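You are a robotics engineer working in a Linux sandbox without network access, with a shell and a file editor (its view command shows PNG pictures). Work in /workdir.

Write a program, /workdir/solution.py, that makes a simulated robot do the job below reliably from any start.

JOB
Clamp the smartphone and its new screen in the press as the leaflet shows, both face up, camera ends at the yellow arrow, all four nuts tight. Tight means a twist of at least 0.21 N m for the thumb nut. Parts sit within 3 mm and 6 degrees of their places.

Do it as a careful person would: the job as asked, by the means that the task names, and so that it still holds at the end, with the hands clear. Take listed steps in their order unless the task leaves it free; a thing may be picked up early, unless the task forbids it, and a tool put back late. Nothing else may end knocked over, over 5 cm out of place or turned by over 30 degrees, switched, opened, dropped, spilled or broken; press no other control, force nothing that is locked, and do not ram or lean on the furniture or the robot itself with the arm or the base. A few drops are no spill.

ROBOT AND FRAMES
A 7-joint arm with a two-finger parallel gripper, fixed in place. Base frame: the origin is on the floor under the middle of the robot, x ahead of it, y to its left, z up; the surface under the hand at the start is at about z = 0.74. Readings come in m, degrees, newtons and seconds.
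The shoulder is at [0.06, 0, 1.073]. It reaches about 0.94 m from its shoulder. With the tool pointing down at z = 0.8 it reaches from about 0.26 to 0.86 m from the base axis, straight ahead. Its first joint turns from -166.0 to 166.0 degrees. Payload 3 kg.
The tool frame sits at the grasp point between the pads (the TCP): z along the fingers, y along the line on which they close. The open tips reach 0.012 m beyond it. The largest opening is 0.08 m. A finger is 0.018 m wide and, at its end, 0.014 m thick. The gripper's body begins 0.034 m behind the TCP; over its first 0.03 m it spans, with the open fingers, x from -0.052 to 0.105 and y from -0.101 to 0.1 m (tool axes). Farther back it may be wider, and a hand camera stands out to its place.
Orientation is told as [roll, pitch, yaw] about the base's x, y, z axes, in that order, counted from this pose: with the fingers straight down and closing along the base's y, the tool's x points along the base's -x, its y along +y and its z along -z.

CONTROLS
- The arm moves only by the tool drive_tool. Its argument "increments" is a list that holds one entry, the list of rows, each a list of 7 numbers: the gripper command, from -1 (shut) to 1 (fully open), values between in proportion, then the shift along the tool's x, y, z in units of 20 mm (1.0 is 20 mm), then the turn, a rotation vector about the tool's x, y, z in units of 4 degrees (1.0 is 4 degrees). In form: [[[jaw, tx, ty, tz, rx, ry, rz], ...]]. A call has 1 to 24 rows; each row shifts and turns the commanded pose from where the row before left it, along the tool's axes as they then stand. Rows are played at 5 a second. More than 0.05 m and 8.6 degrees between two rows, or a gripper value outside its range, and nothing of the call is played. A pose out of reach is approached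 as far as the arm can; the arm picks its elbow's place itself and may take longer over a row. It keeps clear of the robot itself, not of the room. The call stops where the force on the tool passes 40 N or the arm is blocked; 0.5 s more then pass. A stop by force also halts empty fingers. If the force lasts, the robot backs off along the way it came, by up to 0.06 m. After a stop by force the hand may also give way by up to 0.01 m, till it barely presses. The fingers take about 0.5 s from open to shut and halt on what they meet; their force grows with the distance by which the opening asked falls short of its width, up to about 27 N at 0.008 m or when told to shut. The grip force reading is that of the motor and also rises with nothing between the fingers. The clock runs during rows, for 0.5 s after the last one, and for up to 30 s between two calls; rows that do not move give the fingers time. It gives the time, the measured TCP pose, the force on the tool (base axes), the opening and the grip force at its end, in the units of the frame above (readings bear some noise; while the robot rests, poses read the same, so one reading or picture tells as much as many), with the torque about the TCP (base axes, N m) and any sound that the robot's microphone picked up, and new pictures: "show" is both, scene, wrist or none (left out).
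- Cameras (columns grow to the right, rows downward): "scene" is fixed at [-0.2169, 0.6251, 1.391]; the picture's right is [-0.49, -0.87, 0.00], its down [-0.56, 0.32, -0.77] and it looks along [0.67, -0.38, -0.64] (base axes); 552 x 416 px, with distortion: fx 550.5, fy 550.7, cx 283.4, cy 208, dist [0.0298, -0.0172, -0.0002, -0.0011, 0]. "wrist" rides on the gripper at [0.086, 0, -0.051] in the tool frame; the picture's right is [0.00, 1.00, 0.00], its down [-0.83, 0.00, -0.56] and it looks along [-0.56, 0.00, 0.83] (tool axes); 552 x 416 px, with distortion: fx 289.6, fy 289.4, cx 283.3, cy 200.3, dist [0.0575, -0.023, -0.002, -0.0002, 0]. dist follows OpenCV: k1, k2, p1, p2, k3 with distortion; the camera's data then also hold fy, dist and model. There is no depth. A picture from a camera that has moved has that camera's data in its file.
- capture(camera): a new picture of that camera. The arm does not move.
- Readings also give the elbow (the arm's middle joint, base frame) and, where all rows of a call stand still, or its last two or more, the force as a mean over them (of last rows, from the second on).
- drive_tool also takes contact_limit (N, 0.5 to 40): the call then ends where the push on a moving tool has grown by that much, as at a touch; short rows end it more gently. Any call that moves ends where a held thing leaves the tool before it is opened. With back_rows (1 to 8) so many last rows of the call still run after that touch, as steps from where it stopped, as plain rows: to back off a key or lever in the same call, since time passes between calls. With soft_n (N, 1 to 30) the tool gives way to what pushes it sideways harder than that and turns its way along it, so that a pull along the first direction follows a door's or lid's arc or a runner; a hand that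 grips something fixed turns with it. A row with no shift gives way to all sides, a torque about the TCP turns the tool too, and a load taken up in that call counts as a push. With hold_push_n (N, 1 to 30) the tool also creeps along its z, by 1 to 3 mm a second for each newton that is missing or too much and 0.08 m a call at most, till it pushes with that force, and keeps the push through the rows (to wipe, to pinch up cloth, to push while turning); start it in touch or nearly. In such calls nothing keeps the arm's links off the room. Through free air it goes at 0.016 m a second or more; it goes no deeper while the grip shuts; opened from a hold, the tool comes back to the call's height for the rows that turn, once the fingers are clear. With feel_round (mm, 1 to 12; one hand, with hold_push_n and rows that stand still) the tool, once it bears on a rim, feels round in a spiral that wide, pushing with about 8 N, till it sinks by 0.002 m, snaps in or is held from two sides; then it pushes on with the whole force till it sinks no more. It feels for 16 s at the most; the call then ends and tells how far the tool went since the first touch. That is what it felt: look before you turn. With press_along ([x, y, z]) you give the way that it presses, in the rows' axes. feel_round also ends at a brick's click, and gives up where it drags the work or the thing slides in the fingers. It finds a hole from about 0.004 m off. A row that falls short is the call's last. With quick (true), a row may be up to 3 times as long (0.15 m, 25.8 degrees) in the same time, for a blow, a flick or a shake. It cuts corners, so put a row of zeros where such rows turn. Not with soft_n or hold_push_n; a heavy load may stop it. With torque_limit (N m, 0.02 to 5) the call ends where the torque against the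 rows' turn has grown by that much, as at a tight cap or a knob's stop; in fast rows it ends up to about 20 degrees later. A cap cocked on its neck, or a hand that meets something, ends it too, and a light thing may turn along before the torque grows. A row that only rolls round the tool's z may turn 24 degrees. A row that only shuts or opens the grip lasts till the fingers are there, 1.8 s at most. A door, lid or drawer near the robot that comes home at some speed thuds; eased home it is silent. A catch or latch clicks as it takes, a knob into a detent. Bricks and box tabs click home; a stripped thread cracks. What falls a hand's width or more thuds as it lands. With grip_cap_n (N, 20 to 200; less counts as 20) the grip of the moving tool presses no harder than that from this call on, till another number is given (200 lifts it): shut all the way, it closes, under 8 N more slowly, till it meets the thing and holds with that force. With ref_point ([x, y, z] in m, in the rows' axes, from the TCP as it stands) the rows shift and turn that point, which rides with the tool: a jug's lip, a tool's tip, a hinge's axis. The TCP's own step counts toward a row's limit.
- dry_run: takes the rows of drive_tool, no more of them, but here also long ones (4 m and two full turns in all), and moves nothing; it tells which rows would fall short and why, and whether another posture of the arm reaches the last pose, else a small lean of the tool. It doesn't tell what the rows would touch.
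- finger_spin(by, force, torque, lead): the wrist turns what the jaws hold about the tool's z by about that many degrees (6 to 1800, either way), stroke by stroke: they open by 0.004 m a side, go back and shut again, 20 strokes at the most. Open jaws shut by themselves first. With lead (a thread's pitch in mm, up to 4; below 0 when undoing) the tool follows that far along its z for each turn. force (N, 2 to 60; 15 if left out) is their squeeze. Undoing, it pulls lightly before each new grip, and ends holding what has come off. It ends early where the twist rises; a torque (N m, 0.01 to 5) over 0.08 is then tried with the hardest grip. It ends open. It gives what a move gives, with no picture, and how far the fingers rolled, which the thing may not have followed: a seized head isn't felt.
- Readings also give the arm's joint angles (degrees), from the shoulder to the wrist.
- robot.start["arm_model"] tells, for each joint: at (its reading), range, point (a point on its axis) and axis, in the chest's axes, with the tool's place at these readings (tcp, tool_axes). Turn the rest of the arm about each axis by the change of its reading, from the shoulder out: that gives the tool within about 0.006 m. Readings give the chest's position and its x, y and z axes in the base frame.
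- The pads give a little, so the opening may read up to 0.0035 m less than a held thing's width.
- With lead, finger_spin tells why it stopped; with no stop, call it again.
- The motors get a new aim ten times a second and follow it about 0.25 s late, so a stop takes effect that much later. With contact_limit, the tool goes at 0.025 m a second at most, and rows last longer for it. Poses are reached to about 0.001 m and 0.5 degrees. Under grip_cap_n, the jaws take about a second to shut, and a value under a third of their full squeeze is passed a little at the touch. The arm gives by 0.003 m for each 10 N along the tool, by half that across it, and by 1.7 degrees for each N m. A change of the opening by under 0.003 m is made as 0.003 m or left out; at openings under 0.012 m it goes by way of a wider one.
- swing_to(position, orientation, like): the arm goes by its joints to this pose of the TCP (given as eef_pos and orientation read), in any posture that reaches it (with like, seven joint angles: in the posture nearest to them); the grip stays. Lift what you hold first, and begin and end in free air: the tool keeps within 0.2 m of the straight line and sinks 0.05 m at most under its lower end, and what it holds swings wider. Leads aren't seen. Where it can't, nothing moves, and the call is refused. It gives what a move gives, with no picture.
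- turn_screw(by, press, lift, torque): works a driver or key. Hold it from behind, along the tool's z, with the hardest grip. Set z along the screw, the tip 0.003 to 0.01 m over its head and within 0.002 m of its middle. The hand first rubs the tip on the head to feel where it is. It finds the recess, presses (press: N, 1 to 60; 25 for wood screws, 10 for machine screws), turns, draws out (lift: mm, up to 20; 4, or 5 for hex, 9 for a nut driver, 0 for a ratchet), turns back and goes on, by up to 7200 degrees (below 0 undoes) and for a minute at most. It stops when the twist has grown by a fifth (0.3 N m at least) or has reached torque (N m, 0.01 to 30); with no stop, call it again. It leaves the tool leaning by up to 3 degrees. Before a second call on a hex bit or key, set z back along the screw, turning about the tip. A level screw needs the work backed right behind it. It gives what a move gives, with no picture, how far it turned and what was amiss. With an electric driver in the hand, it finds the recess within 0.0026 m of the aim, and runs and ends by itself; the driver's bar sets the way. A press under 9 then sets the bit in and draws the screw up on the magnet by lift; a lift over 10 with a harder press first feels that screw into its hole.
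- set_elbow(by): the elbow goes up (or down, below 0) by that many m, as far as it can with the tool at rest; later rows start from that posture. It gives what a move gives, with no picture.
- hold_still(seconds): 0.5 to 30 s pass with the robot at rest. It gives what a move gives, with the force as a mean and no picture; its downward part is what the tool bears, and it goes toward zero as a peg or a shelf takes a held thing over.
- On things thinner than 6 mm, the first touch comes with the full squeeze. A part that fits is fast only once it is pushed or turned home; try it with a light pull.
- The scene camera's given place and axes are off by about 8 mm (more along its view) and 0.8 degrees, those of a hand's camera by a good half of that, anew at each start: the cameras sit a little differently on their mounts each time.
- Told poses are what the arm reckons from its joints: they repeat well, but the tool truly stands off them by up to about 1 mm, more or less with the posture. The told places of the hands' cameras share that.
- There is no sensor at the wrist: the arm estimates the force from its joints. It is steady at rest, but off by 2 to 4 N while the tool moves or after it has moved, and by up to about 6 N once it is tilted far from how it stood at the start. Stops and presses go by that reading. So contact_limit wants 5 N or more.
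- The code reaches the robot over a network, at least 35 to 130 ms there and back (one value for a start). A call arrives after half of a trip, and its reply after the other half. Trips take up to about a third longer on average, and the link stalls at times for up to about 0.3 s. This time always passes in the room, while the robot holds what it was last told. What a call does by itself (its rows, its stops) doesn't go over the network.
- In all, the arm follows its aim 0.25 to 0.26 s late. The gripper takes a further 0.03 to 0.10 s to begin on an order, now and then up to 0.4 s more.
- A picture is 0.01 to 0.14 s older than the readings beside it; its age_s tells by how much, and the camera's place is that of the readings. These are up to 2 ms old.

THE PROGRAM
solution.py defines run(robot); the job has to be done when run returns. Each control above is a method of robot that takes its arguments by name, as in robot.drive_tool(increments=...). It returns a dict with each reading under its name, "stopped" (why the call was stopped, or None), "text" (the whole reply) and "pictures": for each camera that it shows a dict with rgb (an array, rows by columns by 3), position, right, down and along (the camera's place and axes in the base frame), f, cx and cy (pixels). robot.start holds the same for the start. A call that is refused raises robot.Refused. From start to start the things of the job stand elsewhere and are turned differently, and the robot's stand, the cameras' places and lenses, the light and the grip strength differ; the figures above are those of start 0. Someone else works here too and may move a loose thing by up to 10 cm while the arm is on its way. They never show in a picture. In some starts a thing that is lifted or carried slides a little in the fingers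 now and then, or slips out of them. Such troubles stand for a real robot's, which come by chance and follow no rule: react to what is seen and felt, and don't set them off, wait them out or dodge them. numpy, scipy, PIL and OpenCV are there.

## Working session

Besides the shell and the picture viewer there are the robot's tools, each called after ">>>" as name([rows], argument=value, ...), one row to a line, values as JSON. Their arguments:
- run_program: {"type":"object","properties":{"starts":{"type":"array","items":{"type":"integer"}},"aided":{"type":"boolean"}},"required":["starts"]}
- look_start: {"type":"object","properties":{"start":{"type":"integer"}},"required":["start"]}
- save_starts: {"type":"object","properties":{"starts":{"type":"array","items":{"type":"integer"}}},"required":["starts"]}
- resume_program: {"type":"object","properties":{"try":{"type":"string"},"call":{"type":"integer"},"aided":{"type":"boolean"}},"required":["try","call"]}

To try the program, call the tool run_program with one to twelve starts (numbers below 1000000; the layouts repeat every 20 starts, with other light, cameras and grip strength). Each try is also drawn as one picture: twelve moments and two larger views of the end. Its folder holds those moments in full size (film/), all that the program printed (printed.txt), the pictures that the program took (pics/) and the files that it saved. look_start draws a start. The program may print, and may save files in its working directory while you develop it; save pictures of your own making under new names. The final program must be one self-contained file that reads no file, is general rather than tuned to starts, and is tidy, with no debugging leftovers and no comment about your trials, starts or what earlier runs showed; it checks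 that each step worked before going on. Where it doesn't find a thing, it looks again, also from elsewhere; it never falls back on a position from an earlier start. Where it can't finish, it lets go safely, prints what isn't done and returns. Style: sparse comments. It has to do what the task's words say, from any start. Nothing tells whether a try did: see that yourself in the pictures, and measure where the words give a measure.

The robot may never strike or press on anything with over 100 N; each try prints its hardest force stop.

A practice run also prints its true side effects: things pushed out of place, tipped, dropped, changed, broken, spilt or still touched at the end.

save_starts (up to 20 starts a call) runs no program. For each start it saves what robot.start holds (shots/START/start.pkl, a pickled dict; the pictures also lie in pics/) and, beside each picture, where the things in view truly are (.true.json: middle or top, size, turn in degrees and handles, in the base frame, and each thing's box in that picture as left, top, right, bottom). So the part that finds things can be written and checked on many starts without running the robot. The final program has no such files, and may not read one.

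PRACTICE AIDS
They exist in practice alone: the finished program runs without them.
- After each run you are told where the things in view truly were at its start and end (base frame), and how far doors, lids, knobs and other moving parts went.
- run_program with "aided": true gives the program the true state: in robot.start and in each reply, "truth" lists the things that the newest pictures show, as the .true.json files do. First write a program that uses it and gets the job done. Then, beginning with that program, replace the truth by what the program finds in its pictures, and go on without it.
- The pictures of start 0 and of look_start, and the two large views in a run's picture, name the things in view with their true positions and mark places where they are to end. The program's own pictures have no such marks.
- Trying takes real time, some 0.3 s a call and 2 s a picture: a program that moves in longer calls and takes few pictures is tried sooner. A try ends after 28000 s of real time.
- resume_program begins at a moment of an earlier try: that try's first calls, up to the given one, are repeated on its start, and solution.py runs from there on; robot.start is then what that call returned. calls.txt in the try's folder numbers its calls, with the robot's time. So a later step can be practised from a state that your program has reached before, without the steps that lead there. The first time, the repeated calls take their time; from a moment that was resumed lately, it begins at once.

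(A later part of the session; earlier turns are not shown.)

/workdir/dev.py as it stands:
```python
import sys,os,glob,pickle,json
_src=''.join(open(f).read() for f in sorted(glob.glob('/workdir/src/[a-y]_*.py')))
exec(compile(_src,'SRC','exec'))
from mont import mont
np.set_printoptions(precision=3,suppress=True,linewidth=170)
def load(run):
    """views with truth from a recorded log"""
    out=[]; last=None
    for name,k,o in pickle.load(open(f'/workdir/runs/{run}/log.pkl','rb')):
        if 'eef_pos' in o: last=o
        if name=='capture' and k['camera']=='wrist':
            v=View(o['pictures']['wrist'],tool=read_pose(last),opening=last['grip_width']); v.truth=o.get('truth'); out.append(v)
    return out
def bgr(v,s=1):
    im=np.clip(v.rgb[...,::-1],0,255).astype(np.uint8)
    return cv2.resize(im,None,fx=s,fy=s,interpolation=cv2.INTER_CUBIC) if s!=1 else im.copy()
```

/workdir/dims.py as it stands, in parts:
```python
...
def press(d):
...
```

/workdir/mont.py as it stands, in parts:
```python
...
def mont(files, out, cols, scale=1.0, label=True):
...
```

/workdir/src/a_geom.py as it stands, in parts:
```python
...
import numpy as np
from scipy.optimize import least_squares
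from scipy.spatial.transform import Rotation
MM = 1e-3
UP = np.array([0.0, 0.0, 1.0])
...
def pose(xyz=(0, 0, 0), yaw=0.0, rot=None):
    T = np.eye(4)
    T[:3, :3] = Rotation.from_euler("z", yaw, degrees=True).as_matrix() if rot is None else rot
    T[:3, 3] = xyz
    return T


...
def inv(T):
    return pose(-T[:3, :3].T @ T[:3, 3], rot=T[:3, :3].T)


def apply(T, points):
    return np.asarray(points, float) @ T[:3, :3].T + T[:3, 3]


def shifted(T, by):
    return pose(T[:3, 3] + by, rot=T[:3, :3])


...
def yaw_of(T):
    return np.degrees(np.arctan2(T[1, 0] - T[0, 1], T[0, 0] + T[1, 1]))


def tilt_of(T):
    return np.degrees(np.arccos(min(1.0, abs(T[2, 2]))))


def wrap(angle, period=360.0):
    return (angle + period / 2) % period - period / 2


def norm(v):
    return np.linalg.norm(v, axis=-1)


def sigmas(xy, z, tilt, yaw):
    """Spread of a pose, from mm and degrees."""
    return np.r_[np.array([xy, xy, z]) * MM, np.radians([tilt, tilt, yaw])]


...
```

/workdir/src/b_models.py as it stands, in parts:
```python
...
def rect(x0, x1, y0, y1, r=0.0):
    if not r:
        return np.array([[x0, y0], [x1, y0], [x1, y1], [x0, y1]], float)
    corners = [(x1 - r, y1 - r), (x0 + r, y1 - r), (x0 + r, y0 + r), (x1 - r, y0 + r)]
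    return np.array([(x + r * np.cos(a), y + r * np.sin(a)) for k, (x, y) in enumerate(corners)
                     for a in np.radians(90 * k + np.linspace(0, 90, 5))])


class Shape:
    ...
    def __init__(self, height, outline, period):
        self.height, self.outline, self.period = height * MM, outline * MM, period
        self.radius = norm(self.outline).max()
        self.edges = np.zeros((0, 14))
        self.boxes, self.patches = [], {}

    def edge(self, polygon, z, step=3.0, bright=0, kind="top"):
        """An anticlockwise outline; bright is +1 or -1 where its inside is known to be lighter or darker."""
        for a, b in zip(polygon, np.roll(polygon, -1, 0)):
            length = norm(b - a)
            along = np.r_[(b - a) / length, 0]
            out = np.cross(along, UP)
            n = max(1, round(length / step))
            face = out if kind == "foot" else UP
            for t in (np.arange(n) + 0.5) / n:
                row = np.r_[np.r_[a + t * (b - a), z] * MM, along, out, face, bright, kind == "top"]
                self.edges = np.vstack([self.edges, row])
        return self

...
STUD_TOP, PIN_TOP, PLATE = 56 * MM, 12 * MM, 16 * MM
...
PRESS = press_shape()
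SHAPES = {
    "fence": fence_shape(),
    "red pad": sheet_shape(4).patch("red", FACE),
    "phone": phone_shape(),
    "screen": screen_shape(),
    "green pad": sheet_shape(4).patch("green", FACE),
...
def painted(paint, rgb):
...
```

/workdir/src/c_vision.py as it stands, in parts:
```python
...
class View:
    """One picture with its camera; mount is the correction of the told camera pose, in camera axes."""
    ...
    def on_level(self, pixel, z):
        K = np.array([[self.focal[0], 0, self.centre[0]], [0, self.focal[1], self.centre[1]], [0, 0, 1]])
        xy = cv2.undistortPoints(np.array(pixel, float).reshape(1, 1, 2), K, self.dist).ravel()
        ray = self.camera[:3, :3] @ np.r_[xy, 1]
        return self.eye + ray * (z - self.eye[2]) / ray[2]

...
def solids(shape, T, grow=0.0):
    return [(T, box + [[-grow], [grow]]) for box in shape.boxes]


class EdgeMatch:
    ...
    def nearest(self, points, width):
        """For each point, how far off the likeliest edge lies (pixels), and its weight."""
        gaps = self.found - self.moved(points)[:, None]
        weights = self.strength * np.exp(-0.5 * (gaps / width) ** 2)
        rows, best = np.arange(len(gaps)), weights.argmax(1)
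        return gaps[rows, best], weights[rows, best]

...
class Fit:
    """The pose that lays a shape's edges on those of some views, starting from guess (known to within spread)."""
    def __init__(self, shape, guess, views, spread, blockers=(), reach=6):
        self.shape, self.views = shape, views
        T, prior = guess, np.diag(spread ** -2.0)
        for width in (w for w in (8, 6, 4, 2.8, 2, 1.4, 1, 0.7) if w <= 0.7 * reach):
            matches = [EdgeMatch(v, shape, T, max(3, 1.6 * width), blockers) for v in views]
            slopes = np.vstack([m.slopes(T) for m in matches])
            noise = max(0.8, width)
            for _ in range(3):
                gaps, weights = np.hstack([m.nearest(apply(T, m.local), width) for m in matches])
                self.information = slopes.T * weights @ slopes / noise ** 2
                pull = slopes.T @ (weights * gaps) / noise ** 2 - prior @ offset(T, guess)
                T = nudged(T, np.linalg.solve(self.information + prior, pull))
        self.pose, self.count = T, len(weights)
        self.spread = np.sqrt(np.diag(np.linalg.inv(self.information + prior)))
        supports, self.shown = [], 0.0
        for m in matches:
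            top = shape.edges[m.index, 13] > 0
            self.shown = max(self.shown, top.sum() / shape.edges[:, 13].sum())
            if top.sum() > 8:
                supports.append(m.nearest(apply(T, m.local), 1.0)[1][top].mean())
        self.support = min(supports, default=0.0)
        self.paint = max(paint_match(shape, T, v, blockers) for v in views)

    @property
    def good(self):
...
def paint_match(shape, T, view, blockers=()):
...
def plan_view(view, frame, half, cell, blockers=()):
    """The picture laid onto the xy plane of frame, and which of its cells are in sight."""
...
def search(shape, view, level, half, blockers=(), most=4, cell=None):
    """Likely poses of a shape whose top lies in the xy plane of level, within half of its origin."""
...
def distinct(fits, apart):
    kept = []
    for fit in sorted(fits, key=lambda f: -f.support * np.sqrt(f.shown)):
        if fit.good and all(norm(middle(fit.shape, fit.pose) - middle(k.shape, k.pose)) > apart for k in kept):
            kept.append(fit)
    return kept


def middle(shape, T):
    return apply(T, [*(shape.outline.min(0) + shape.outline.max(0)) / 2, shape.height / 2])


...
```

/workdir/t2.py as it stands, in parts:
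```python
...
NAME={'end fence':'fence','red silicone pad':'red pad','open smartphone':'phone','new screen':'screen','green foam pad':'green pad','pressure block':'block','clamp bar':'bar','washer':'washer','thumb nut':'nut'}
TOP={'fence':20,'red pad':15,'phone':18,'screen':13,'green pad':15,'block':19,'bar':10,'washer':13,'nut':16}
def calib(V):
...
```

```bash
cd /workdir; cat > t4.py <<'E'
from t2 import *
for i in range(20):
    s=pickle.load(open(f'shots/{i}/start.pkl','rb')); v=View(s['pictures']['scene'])
    c=v.on_level(v.centre,.756)
    F=sorted([Fit(PRESS,T,[v],sigmas(5,1,.5,3)) for T in search(PRESS,v,pose(c),(.25,.25))],key=lambda f:-f.support)
    if not F: print(i,'no press'); continue
    P=F[0].pose; T=json.load(open(f'shots/{i}/pics/000_scene.true.json'))['things']
    # camera offset from the bars and fences as seen
    d=[]
    for t in T:
        k=NAME[t['name']]
        if k in('bar','fence'):
            f=sorted([Fit(SHAPES[k],G,[v],sigmas(3,.5,.5,3),reach=4) for G in search(SHAPES[k],v,pose(np.add(t['centre'],[0,0,t['size'][2]/2+P[2,3]-.756])),(.03,.03))],key=lambda f:-f.support)
            if f and f[0].support>.6: d.append(middle(SHAPES[k],f[0].pose)-t['centre'])
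    P=shifted(pose(P[:3,3],-90 if i==9 else -45),-np.median(d,0)); out=[]
    for t in T:
        k=NAME[t['name']]; p=apply(inv(P),t['centre'])*1e3; y=wrap(t['yaw']-yaw_of(P)+90,180)
        if k in('bar','fence'):
            q=apply(pose(p,y),np.c_[rect(-62,62,-11,11) if k=='bar' else rect(-38,38,-15.5,15.5),np.zeros(4)]); q=np.vstack([np.linspace(a,b,30) for a,b in zip(q,np.roll(q,1,0))])
            gap=norm(np.maximum(np.abs(q[:,:2])-[112,66],0)).min()
            if gap<22 or p[1]>0 or p[0]<-300: out.append(f'{k} ({p[0]:.0f},{p[1]:.0f}) ang {y:.0f} gap {gap:.0f}')
        if k=='nut' and p[0]>300: out.append(f'nut ({p[0]:.0f},{p[1]:.0f})')
        if 'pad' in k: out.append(f"{k[0]} ({p[0]:.0f},{p[1]:.0f}) r{norm(np.array(t['centre'][:2])-[.06,0])*1e3:.0f}")
    print(i,P[:2,3],' | '.join(out))
E
python3 t4.py
```

```text
0 [0.52  0.356] fence (7,-118) ang -31 gap 20 | r (-236,70) r666 | g (244,77) r727
1 [0.484 0.46 ] r (-241,65) r740 | g (222,58) r711 | bar (56,-116) ang 18 gap 21
2 [0.448 0.426] fence (-389,-110) ang 75 gap 252 | r (-233,81) r706 | g (267,39) r660 | bar (81,81) ang -6 gap 0
3 no press
4 [0.52  0.565] fence (103,-92) ang 2 gap 10 | r (-245,37) r826 | g (266,69) r816 | nut (319,-177)
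5 [0.444 0.427] r (-219,47) r668 | g (238,68) r674 | bar (5,-121) ang -30 gap 14 | nut (331,-144)
6 [0.552 0.461] fence (-381,-163) ang 71 gap 251 | r (-227,72) r774 | g (246,64) r785 | nut (322,-89)
7 [0.445 0.427] r (-224,60) r683 | g (238,67) r674 | bar (61,-88) ang -8 gap 2
8 [0.481 0.392] fence (-375,-165) ang -90 gap 254 | r (-223,74) r679 | g (236,66) r690 | nut (333,-144)
9 no press
10 [0.518 0.427] r (-210,74) r725 | g (266,43) r729
11 [0.477 0.389] r (-235,74) r678 | g (253,73) r698 | bar (11,-75) ang -3 gap 0 | nut (316,-125)
12 [0.553 0.391] r (-242,83) r728 | g (268,62) r767
13 [0.516 0.355] fence (-378,-106) ang 8 gap 231 | r (-207,80) r667 | g (249,80) r727 | bar (-29,-96) ang 0 gap 19
14 [0.482 0.463] fence (-370,-108) ang 45 gap 222 | r (-206,52) r717 | g (223,46) r699
15 [0.557 0.39 ] fence (-398,-150) ang 83 gap 271 | r (-229,31) r676 | g (218,71) r757 | bar (44,98) ang 7 gap 14 | nut (346,-63) | nut (304,-187)
16 [0.551 0.463] fence (-371,-129) ang -65 gap 246 | r (-211,46) r746 | g (248,71) r793
17 [0.556 0.393] fence (-55,-90) ang 5 gap 6 | r (-249,67) r718 | g (216,76) r761 | nut (329,-150)
18 [0.626 0.462] r (-216,79) r818 | g (233,64) r848 | bar (6,-114) ang 16 gap 20 | nut (329,-44)
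19 [0.555 0.532] fence (-373,-225) ang 0 gap 265 | r (-225,36) r803 | g (250,76) r834 | bar (-28,-98) ang -16 gap 5
```

```bash
cd /workdir; python3 - <<'E'
import re
p='src/b_models.py'; s=open(p).read()
s=s.replace("self.edges = np.zeros((0, 14))","self.edges = np.zeros((0, 15))\n        self.outlines = 0")
s=s.replace('''            face = out if kind == "foot" else UP
''','''            face = out if kind == "foot" else UP
            side = 4 * self.outlines + round(np.arctan2(out[1], out[0]) / (np.pi / 2) + 0.01) % 4
''')
s=s.replace('''face, bright, kind == "top"]
                self.edges = np.vstack([self.edges, row])
''','''face, bright, kind == "top", side]
                self.edges = np.vstack([self.edges, row])
        self.outlines += 1
''')
open(p,'w').write(s)
p='src/c_vision.py'; s=open(p).read()
s=s.replace('''            if top.sum() > 8:
                supports.append(m.nearest(apply(T, m.local), 1.0)[1][top].mean())
''','''            if top.sum() > 8:
                weights, sides = m.nearest(apply(T, m.local), 1.0)[1][top], shape.edges[m.index[top], 14].astype(int)
                # Short sides count nearly as much as long ones, so a shape that has slid along itself scores low.
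                supports.append(np.average(weights, weights=np.bincount(sides)[sides] ** -0.7))
''')
s=s.replace('''        self.paint = max(paint_match(shape, T, v, blockers) for v in views)
''','''        self.paint = max(paint_match(shape, T, v, blockers) for v in views)
        self.relative = inv(views[0].camera) @ T
''')
open(p,'w').write(s)
E
cat > src/d_terrain.py <<'E'

# ---------------------------------------------------------------- what stands where

def lattice(xs, ys, zs):
    return np.stack(np.meshgrid(xs, ys, zs, indexing="ij"), -1).reshape(-1, 3).astype(float)


def hand_points():
    """Points on the hand's body, camera and wrist, in the tool frame."""
    across = np.linspace(-101, 101, 22)
    turn = np.linspace(0, 2 * np.pi, 24, endpoint=False)
    parts = [lattice([-19, -10, 0, 10, 19], across, [-34]), lattice([-22, 22], across, [-46]),
             lattice([-25, 25], across, [-60, -75]), lattice([-32, 32], across, [-92]),
             lattice([-10, 0, 10], [-101, 101], [-46, -60, -75, -92]),
             lattice([-52, -42, -32], np.linspace(-20, 20, 5), [-44]),
             lattice([-52], np.linspace(-20, 20, 5), [-56, -68, -80, -92]),
             lattice([88], [-25, 0, 25], [-120, -150]), lattice([65], [-40, 40], [-120, -150])]
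    parts += [lattice([x], np.linspace(-17, 17, 5), [z])
              for x, z in ((98, -42), (86, -50), (74, -58), (104, -52), (109, -63), (62, -72), (50, -80), (38, -88))]
    parts += [np.c_[r * np.cos(turn), r * np.sin(turn), 0 * turn + z] for r, z in ((46, -108), (48, -150), (52, -205))]
    return np.vstack(parts) * MM


def finger_points(opening):
    xs = np.linspace(-9, 9, 5)
    one = np.vstack([lattice(xs, np.linspace(0, 14, 5), [12]), lattice(xs, [14.5], [4, -4]), lattice([-9, 9], [0, 7], [4, -6]),
                     lattice(xs, [17], [-12]), lattice(xs, [21], [-22]), lattice(xs, [25], [-32])]) * MM
    one[:, 1] += opening / 2
    return np.vstack([one, one * [1, -1, 1]])


HAND = hand_points()


def disc(radius):
    return cv2.getStructuringElement(cv2.MORPH_ELLIPSE, (2 * radius + 1,) * 2)


class Terrain:
    """Heights over the bench on a 1 mm grid, in the press's axes."""

    HALF = np.array([660, 400])
    TALL = 1.0
    BOARD_LEAN = np.tan(np.radians(30))
    WALL_GAP = 21 * MM

    def __init__(self, press, views, parts):
        self.frame = shifted(press, -UP * PLATE)
        self.level = self.frame[2, 3]
        blockers = solids(PRESS, press, 2 * MM) + [b for p in parts for b in solids(p.shape, p.pose, 3 * MM)]
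        votes = dict.fromkeys(("wood", "blue", "gold", "seen"), 0)
        for view in views:
            image, seen = plan_view(view, self.frame, self.HALF * MM, 2 * MM, blockers)
            seen = cv2.erode(seen.astype(np.uint8), disc(1)) > 0
            for paint in votes:
                votes[paint] = votes[paint] + (seen if paint == "seen" else seen & painted(paint, image)) * 1

        def fine(mask, speck=1):
            mask = cv2.morphologyEx(mask.astype(np.uint8), cv2.MORPH_OPEN, disc(speck))
            return np.repeat(np.repeat(mask, 2, 0), 2, 1)[:-1, :-1] > 0

        bench = votes["wood"] + votes["blue"] > 0.3 * votes["seen"]
        foreign = fine(~bench & (votes["seen"] > 0), 3)
        mat = fine(votes["blue"] > 0.5 * votes["seen"])
        X, Y = np.meshgrid(*(np.arange(-h, h + 1) * MM for h in self.HALF))

        # The bench ends at a wall on one side and at boards that lean away behind the press.
        rows = foreign[np.abs(Y[:, 0] + 0.08) < 0.16] & (X[0] > 0.2)
        edge = np.median(np.where(rows.any(1), X[0, rows.argmax(1)], X.max()))
        behind = foreign & (Y > 0.105)
        foot = np.where(behind.any(0), Y[behind.argmax(0), 0], Y.max()).astype(np.float32)
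        foot[X[0] > edge - 0.01] = Y.max()
        foot = cv2.erode(median_filter(foot, 31)[None], np.ones((1, 25)))[0]
        front = self.front_edge(views)
        self.top = (X < edge) & (Y < foot) & (Y > front)

        clutter = foreign & self.top & (Y > front + 0.015) & (X < edge - 0.015)
        rims = cv2.dilate((fine(votes["gold"] > 0.5 * votes["seen"], 6) & self.top).astype(np.uint8), disc(6)) > 0
        depth = cv2.distanceTransform((clutter & ~rims).astype(np.uint8), cv2.DIST_L2, 3)
        self.mat = np.zeros(X.shape, np.uint8)
        for outline in cv2.findContours(cv2.morphologyEx((mat & self.top).astype(np.uint8), cv2.MORPH_CLOSE, disc(8)),
                                        cv2.RETR_EXTERNAL, cv2.CHAIN_APPROX_SIMPLE)[0]:
            if cv2.contourArea(outline) > 3000:
                cv2.fillConvexPoly(self.mat, cv2.convexHull(outline), 1)
        self.fixed = np.select([X > edge + self.WALL_GAP, Y > foot, depth > 20, rims, clutter, self.mat > 0],
                               [self.TALL, np.minimum((Y - foot) / self.BOARD_LEAN, 0.3), 0.25, 0.035, 0.015, 4 * MM]
                               ).astype(np.float32)
        self.stamp(self.fixed, PRESS, press)
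        for part in parts:
            if part.pose[2, 3] > self.level + 8 * MM and tilt_of(part.pose) < 5:
                self.stamp(self.fixed, part.shape, shifted(part.pose, -UP * part.shape.height), -2 * MM)
        self.update(parts)

    def front_edge(self, views):
        """Where the bench ends towards the robot: the strongest long edge on that side."""
        total = 0
        for view in views[:3]:
            image, seen = plan_view(view, self.frame, (0.3, 0.36), 2 * MM)
            step = norm(np.diff(image, axis=0)) * seen[1:] * seen[:-1]
            total = total + np.percentile(step, 35, axis=1)
        return (np.argmax(total[:70]) + 0.5) * 2 * MM - 0.36

    def cells(self, points):
        at = np.round(apply(inv(self.frame), points)[..., :2] / MM).astype(int) + self.HALF
        return np.clip(at[..., 1], 0, 2 * self.HALF[1]), np.clip(at[..., 0], 0, 2 * self.HALF[0])

    def stamp(self, heights, shape, T, grow=0.0):
        prisms = [(rect(*(b[:, 0] + [-grow, grow]), *(b[:, 1] + [-grow, grow])), b[:, 2]) for b in shape.boxes]
        if len(shape.outline) > 8:
            prisms = [(shape.outline * (1 + grow / np.abs(shape.outline).max(0)), (0, shape.height))]
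        for outline, zs in prisms:
            corners = apply(T, np.vstack([np.c_[outline, np.full(len(outline), z)] for z in zs]))
            mask = np.zeros(heights.shape, np.uint8)
            cv2.fillConvexPoly(mask, cv2.convexHull(np.stack(self.cells(corners)[::-1], -1).astype(np.int32)), 1)
            np.maximum(heights, corners[:, 2].max() - self.level, out=heights, where=mask > 0)

    def update(self, parts):
        self.heights = self.fixed.copy()
        for part in parts:
            self.stamp(self.heights, part.shape, part.pose)
        self.grown = {0: self.heights}

    def under(self, points, margin=0):
        """The height of the highest thing within margin mm of each point, in the base frame."""
        if margin not in self.grown:
            self.grown[margin] = cv2.dilate(self.heights, disc(margin))
        return self.grown[margin][self.cells(points)] + self.level

    def clearance(self, poses, points, margin):
        """How far the given points of each pose stay over everything."""
        world = points @ np.swapaxes(poses[..., :3, :3], -1, -2) + poses[..., None, :3, 3]
        return (world[..., 2] - self.under(world, margin)).min(-1)

E
sed -i 's/^from scipy.optimize import least_squares/from scipy.ndimage import median_filter\nfrom scipy.optimize import least_squares/' src/a_geom.py
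cat > t5.py <<'E'
from t2 import *
class Part:
    def __init__(s,k,T): s.kind=k; s.shape=SHAPES[k]; s.pose=T
N={'fence':2,'bar':2,'washer':4,'nut':4}
ims=[]
for s in (22,27,29,32,35,24):
    V=load(f'006_start{s}'); mount,press,fits=calib(V); parts=[]; out=[]
    for k,sh in SHAPES.items():
        fs=[]
        for v in V[1:3]:
            lv=press@pose([*apply(inv(press),v.eye)[:2],TOP[k]*MM-PLATE])
            fs+=[Fit(sh,T,[v],sigmas(4,3,3,4),reach=4) for T in search(sh,v,lv,(.3,.25),most=8)]
        fs=distinct(fs,.015); parts+=[Part(k,f.pose) for f in fs[:N.get(k,1)]]
        out.append(k[:3]+' '+' '.join(f'{f.support:.2f}' for f in fs[:N.get(k,1)+2]))
    t=time.time(); T=Terrain(press,V,parts); print(s,round(time.time()-t,1),' | '.join(out))
    print('   wall',(T.fixed[300]>.9).argmax()-660,'foot',[(T.fixed[500:,660+x]>.02).argmax()+100-11.5 for x in (-230,0,100)])
    im=cv2.applyColorMap(np.clip(np.sqrt(T.heights/.25)*255,0,255).astype(np.uint8),cv2.COLORMAP_TURBO); im[~T.top&(T.heights==0)]=90
    ims.append(cv2.resize(im[::-1][100:750,:1150],None,fx=.5,fy=.5,interpolation=cv2.INTER_AREA))
mont(ims,'v/a.png',3)
E
python3 t5.py
```

```text
22 1.9 fen 0.96 0.93 | red 0.98 0.67 | pho 0.95 | scr 0.91 | gre 0.98 0.73 | blo 0.99 0.67 0.62 | bar 0.95 0.97 | was 1.00 0.99 0.96 0.95 0.61 | nut 0.98 0.97 0.96 0.94
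   wall 390 foot [np.float64(148.5), np.float64(166.5), np.float64(168.5)]
27 1.9 fen 0.82 0.86 | red 0.96 0.66 | pho 0.89 | scr 0.80 | gre 0.98 0.67 | blo 0.99 0.85 0.67 | bar 0.87 0.78 | was 0.97 0.97 0.90 0.84 | nut 0.89 0.88 0.88 0.86
   wall 390 foot [np.float64(146.5), np.float64(170.5), np.float64(164.5)]
29 1.8 fen 0.86 0.85 | red 0.98 | pho 0.92 | scr 0.86 | gre 0.98 0.56 | blo 0.99 0.62 0.62 | bar 0.89 0.88 | was 0.97 0.97 0.96 0.95 | nut 0.96 0.95 0.94
   wall 392 foot [np.float64(148.5), np.float64(176.5), np.float64(192.5)]
32 1.9 fen 0.95 0.91 | red 0.98 0.66 | pho 0.94 | scr 0.90 | gre 0.98 0.73 | blo 0.99 0.66 0.61 | bar 0.94 0.93 | was 0.98 0.98 0.97 0.95 0.65 | nut 0.96 0.96 0.94
   wall 388 foot [np.float64(146.5), np.float64(130.5), np.float64(132.5)]
35 1.9 fen 0.96 0.91 | red 0.98 0.70 | pho 0.95 | scr 0.91 | gre 0.97 | blo 0.99 0.69 0.97 | bar 0.96 0.95 | was 0.97 0.97 0.97 0.94 0.57 | nut 0.97 0.95 0.94 0.72
   wall 388 foot [np.float64(148.5), np.float64(144.5), np.float64(140.5)]
24 1.8 fen 0.85 0.79 | red  | pho 0.92 | scr 0.85 | gre  | blo 0.98 0.66 0.56 | bar 0.83 0.83 | was 0.97 0.97 0.96 | nut 0.93 0.93 0.91 0.89
   wall 388 foot [np.float64(146.5), np.float64(138.5), np.float64(140.5)]
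```

View /workdir/v/a.png

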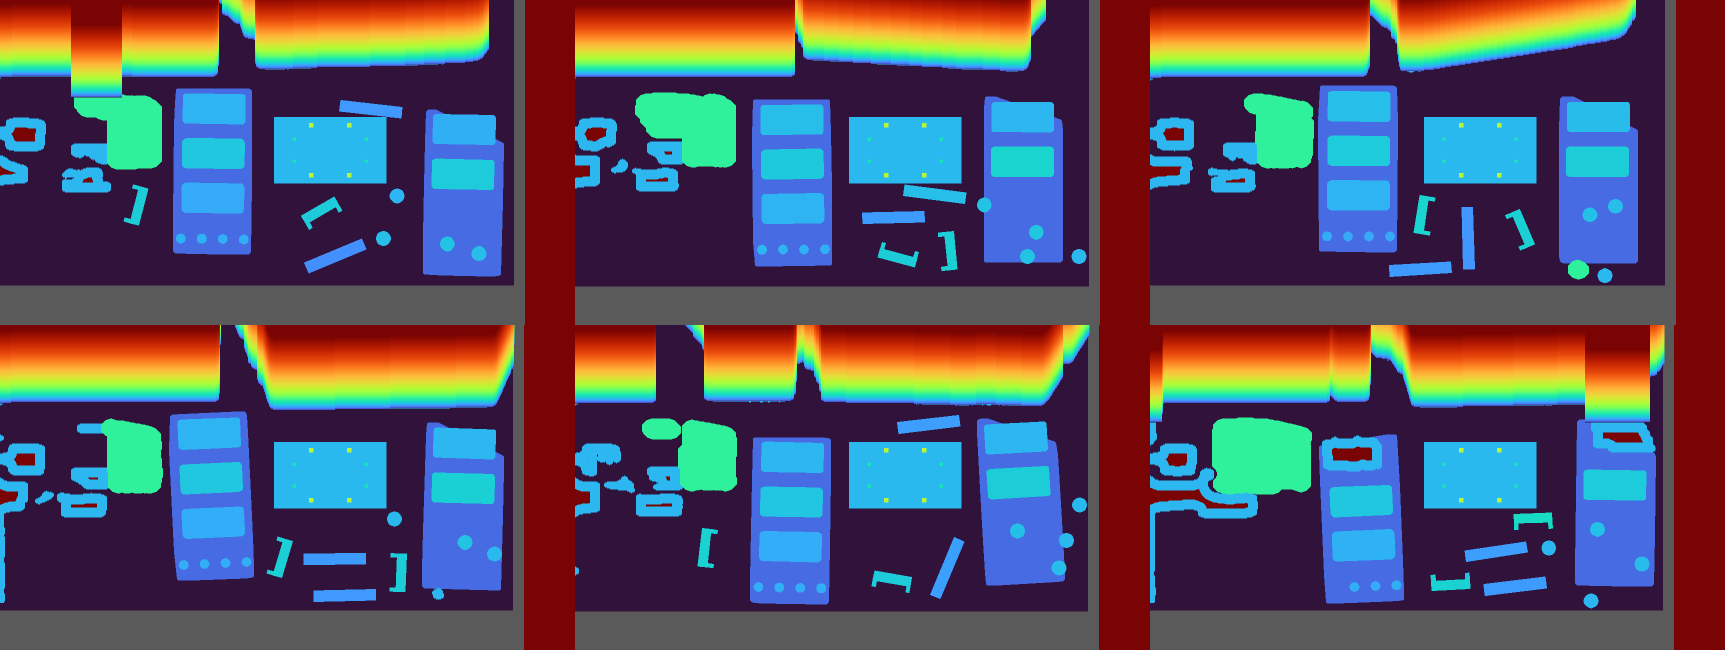

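```bash
cd /workdir && ls && cat build.sh && cat src/a_geom.py src/b_models.py
```

```text
__pycache__
ba.py
build.sh
crop.py
dev.py
dims.py
lib0.py
mont.py
pics
rec.py
runs
shots
solution.py
src
start0
t1.py
t2.py
t3.py
t4.py
t5.py
tri.py
v
x_probe.py
x_survey.py
#!/bin/bash
# build.sh [extra files]: concatenates the sources
cd /workdir; cat src/[a-y]_*.py "$@" > solution.py; python3 -m py_compile solution.py
"""Assembles the screen press: fences, red pad, phone, screen, green pad, block, bars, washers, nuts."""
import cv2
import numpy as np
from scipy.ndimage import median_filter
from scipy.optimize import least_squares
from scipy.spatial.transform import Rotation

MM = 1e-3
UP = np.array([0.0, 0.0, 1.0])


# ---------------------------------------------------------------- poses (4 x 4, metres)

def pose(xyz=(0, 0, 0), yaw=0.0, rot=None):
    T = np.eye(4)
    T[:3, :3] = Rotation.from_euler("z", yaw, degrees=True).as_matrix() if rot is None else rot
    T[:3, 3] = xyz
    return T


def spin(rotvec):
    return Rotation.from_rotvec(rotvec).as_matrix()


def inv(T):
    return pose(-T[:3, :3].T @ T[:3, 3], rot=T[:3, :3].T)


def apply(T, points):
    return np.asarray(points, float) @ T[:3, :3].T + T[:3, 3]


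def shifted(T, by):
    return pose(T[:3, 3] + by, rot=T[:3, :3])


def nudged(T, step):
    """T shifted by step[:3] and turned about its own origin by step[3:], both in base axes."""
    return pose(T[:3, 3] + step[:3], rot=spin(step[3:]) @ T[:3, :3])


def offset(T, ref):
    """The step that nudges ref onto T."""
    return np.r_[T[:3, 3] - ref[:3, 3], Rotation.from_matrix(T[:3, :3] @ ref[:3, :3].T).as_rotvec()]


def yaw_of(T):
    return np.degrees(np.arctan2(T[1, 0] - T[0, 1], T[0, 0] + T[1, 1]))


def tilt_of(T):
    return np.degrees(np.arccos(min(1.0, abs(T[2, 2]))))


def wrap(angle, period=360.0):
    return (angle + period / 2) % period - period / 2


def norm(v):
    return np.linalg.norm(v, axis=-1)


def sigmas(xy, z, tilt, yaw):
    """Spread of a pose, from mm and degrees."""
    return np.r_[np.array([xy, xy, z]) * MM, np.radians([tilt, tilt, yaw])]


DOWN = pose(rot=np.diag([-1.0, 1.0, -1.0]))


def tool_pose(xyz, yaw, pitch=0.0):
    return pose(xyz, rot=Rotation.from_euler("yz", [pitch, yaw], degrees=True).as_matrix()) @ DOWN


def tool_yaw(T):
    return yaw_of(T @ DOWN)


def read_pose(reading):
    rot = Rotation.from_euler("xyz", reading["orientation"], degrees=True).as_matrix()
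    return pose(reading["eef_pos"], rot=rot) @ DOWN


# ---------------------------------------------------------------- shapes of the parts (mm, origin in the underside)

def circle(x, y, r, n=16):
    a = np.arange(n) * 2 * np.pi / n
    r = r / np.cos(np.pi / n)
    return np.c_[x + r * np.cos(a), y + r * np.sin(a)]


def rect(x0, x1, y0, y1, r=0.0):
    if not r:
        return np.array([[x0, y0], [x1, y0], [x1, y1], [x0, y1]], float)
    corners = [(x1 - r, y1 - r), (x0 + r, y1 - r), (x0 + r, y0 + r), (x1 - r, y0 + r)]
    return np.array([(x + r * np.cos(a), y + r * np.sin(a)) for k, (x, y) in enumerate(corners)
                     for a in np.radians(90 * k + np.linspace(0, 90, 5))])


class Shape:
    """Points along a part's edges, the boxes that it fills and patches of its top with their paint."""

    def __init__(self, height, outline, period):
        self.height, self.outline, self.period = height * MM, outline * MM, period
        self.radius = norm(self.outline).max()
        self.edges = np.zeros((0, 15))
        self.outlines = 0
        self.boxes, self.patches = [], {}

    def edge(self, polygon, z, step=3.0, bright=0, kind="top"):
        """An anticlockwise outline; bright is +1 or -1 where its inside is known to be lighter or darker."""
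        for a, b in zip(polygon, np.roll(polygon, -1, 0)):
            length = norm(b - a)
            along = np.r_[(b - a) / length, 0]
            out = np.cross(along, UP)
            n = max(1, round(length / step))
            face = out if kind == "foot" else UP
            side = 4 * self.outlines + round(np.arctan2(out[1], out[0]) / (np.pi / 2) + 0.01) % 4
            for t in (np.arange(n) + 0.5) / n:
                row = np.r_[np.r_[a + t * (b - a), z] * MM, along, out, face, bright, kind == "top", side]
                self.edges = np.vstack([self.edges, row])
        self.outlines += 1
        return self

    def box(self, x0, x1, y0, y1, z0, z1):
        self.boxes.append(np.array([[x0, y0, z0], [x1, y1, z1]]) * MM)
        return self

    def patch(self, paint, *rects):
        points = [(x, y, self.height / MM) for x0, x1, y0, y1 in rects
                  for x in np.linspace(x0, x1, 5) for y in np.linspace(y0, y1, 4)]
        self.patches[paint] = np.array(points) * MM
        return self


STUDS = [(-38, -50), (38, 50), (-38, 50), (38, -50)]
STUD_TOP, PIN_TOP, PLATE = 56 * MM, 12 * MM, 16 * MM


def press_shape():
    plate = rect(-111.7, 111.7, -65.7, 65.7)
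    s = Shape(0, plate, 360).edge(plate, -0.55, 6).box(-112, 112, -66, 66, -16, -0.5)
    s.edge(np.array([[-103.2, 0], [-90.8, -12.6], [-90.8, 12.6]]), 0.7, 2, 1)
    for x, y in STUDS:
        i, j = np.sign([x, y])
        s.edge(circle(106 * i, 60 * j, 3.3, 10), 1.2, 9, 1)
        s.edge(circle(x, y, 3.5, 10), 55.9, 9).box(x - 4.3, x + 4.3, y - 4.3, y + 4.3, 0, 55.7)
        s.edge(circle(72 * i, 22 * j, 1.1, 6), 12.3, 9, 1)
        s.box(72 * i - 3, 72 * i + 3, 22 * j - 3, 22 * j + 3, 0, 11.5)
    return s.patch("grey", (-60, 60, -30, 30)).patch("gold", (-96, -93, -3, 3))


def fence_shape():
    top = np.array([[-10, -38.1], [21.3, -38.1], [21.3, -32.1], [7, -32.1],
                    [7, 32.1], [21.3, 32.1], [21.3, 38.1], [-10, 38.1]])
    s = Shape(20, top, 360).edge(top, 20, 2.6)
    s.edges = s.edges[np.abs(s.edges[:, 0] - 7 * MM) > 0.1 * MM]
    s.edge(rect(-10, 21.3, -38.1, 38.1), 0.3, 5, kind="foot")
    s.edges = s.edges[(s.edges[:, 0] < 21 * MM) | (s.edges[:, 2] > 10 * MM)]
    s.box(-10, 8.5, -38, 38, 0, 20).box(8, 21.3, 30.5, 38, 0, 20).box(8, 21.3, -38, -30.5, 0, 20)
    for y in (-22, 22):
        s.edge(circle(0, y, 3.1, 12), 20, 9, -1)
    return s.patch("pale", (-6, 2, -14, 14), (-6, 2, 29, 34), (-6, 2, -34, -29))


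def bar_shape():
    top = rect(-10.9, 10.9, -61.9, 61.9)
    s = Shape(10, top, 180).edge(top, 10).edge(top, 0.5, 6, kind="foot").box(-11, 11, -62, 62, 0, 10)
    for y in (-50, 50):
        s.edge(circle(0, y, 4.75, 12), 10, 9, -1)
    return s.patch("blue", (-6, 6, -40, 40))


def sheet_shape(height, corner=6.0, period=180):
    top = rect(-62.2, 62.2, -29.7, 29.7, corner)
    s = Shape(height, top, period).edge(top, height, 4).box(-60, 60, -27.5, 27.5, 0, height)
    return s.edge(top, 0.3, 8, kind="foot") if height > 3 else s


def phone_shape():
    s = sheet_shape(7, 8.2, 360).edge(rect(-23.9, 48.2, -25.7, 9.4), 6.7, 4, -1)
    s.edge(rect(-53.6, 50.1, 10.9, 24.7), 6.7, 5).edge(circle(-52.9, -15.1, 4.45, 12), 6.7, 9, -1)
    return s.patch("green", (0, 45, 14, 21)).patch("grey", (-18, 42, -22, -18), (-18, 42, 3, 6))


def screen_shape():
    s = sheet_shape(2, 8.2, 360).edge(rect(-49.8, 49.8, -26.3, 26.3), 2, 4, -1)
    s.edge(circle(-55.2, -15, 2.25, 12), 2, 9, -1).edge(rect(-56.1, -54.3, -6.3, 6.3), 2, 1.5, -1)
    return s.patch("pale", (53, 59, -18, 18), (-59, -53, 11, 21))


def ring_shape(height, outer, inner, paint):
    s = Shape(height, circle(0, 0, outer), 0).edge(circle(0, 0, outer, 32), height, 9)
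    s.edge(circle(0, 0, inner, 16), height, 9, -1)
    s.box(-0.9 * outer, 0.9 * outer, -0.45 * outer, 0.45 * outer, 0, height)
    s.box(-0.45 * outer, 0.45 * outer, -0.9 * outer, 0.9 * outer, 0, height)
    s.box(-0.7 * outer, 0.7 * outer, -0.7 * outer, 0.7 * outer, 0, height)
    if height > 3:
        s.edge(circle(0, 0, outer, 20), 0.3, 9, kind="foot")
    s.patches[paint] = np.c_[circle(0, 0, (outer + inner) / 2), np.full(16, height)] * MM
    return s


FACE = (-55, 55, -22, 22)
PRESS = press_shape()
SHAPES = {
    "fence": fence_shape(),
    "red pad": sheet_shape(4).patch("red", FACE),
    "phone": phone_shape(),
    "screen": screen_shape(),
    "green pad": sheet_shape(4).patch("green", FACE),
    "block": sheet_shape(8).patch("even", FACE),
    "bar": bar_shape(),
    "washer": ring_shape(2, 9.15, 4.25, "pale"),
    "nut": ring_shape(14, 14.1, 4.05, "gold"),
}


def painted(paint, rgb):
    r, g, b = np.moveaxis(rgb + 4, -1, 0)
    most, least = rgb.max(-1) + 4, rgb.min(-1) + 4
    if paint == "even":
        return (least > 0.68 * most) & (most > 65) & (np.abs(np.log(most / np.median(most))) < 0.45)
    return {
        "red": (r > 1.5 * g) & (r > 1.5 * b),
        "green": (g > 1.15 * r) & (g > 1.1 * b),
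        "blue": (b > 1.25 * r) & (b > 1.1 * g),
        "gold": (r > 1.9 * b) & (g > 1.6 * b) & (r > 0.95 * g) | (g > 235) & (b < 0.8 * g),
        "pale": (least > 0.62 * most) & (most > 65),
        "grey": least > 0.62 * most,
        "wood": (r > 1.02 * g) & (r < 1.5 * g) & (r > 1.25 * b) & (r < 2.6 * b),
    }[paint]
```

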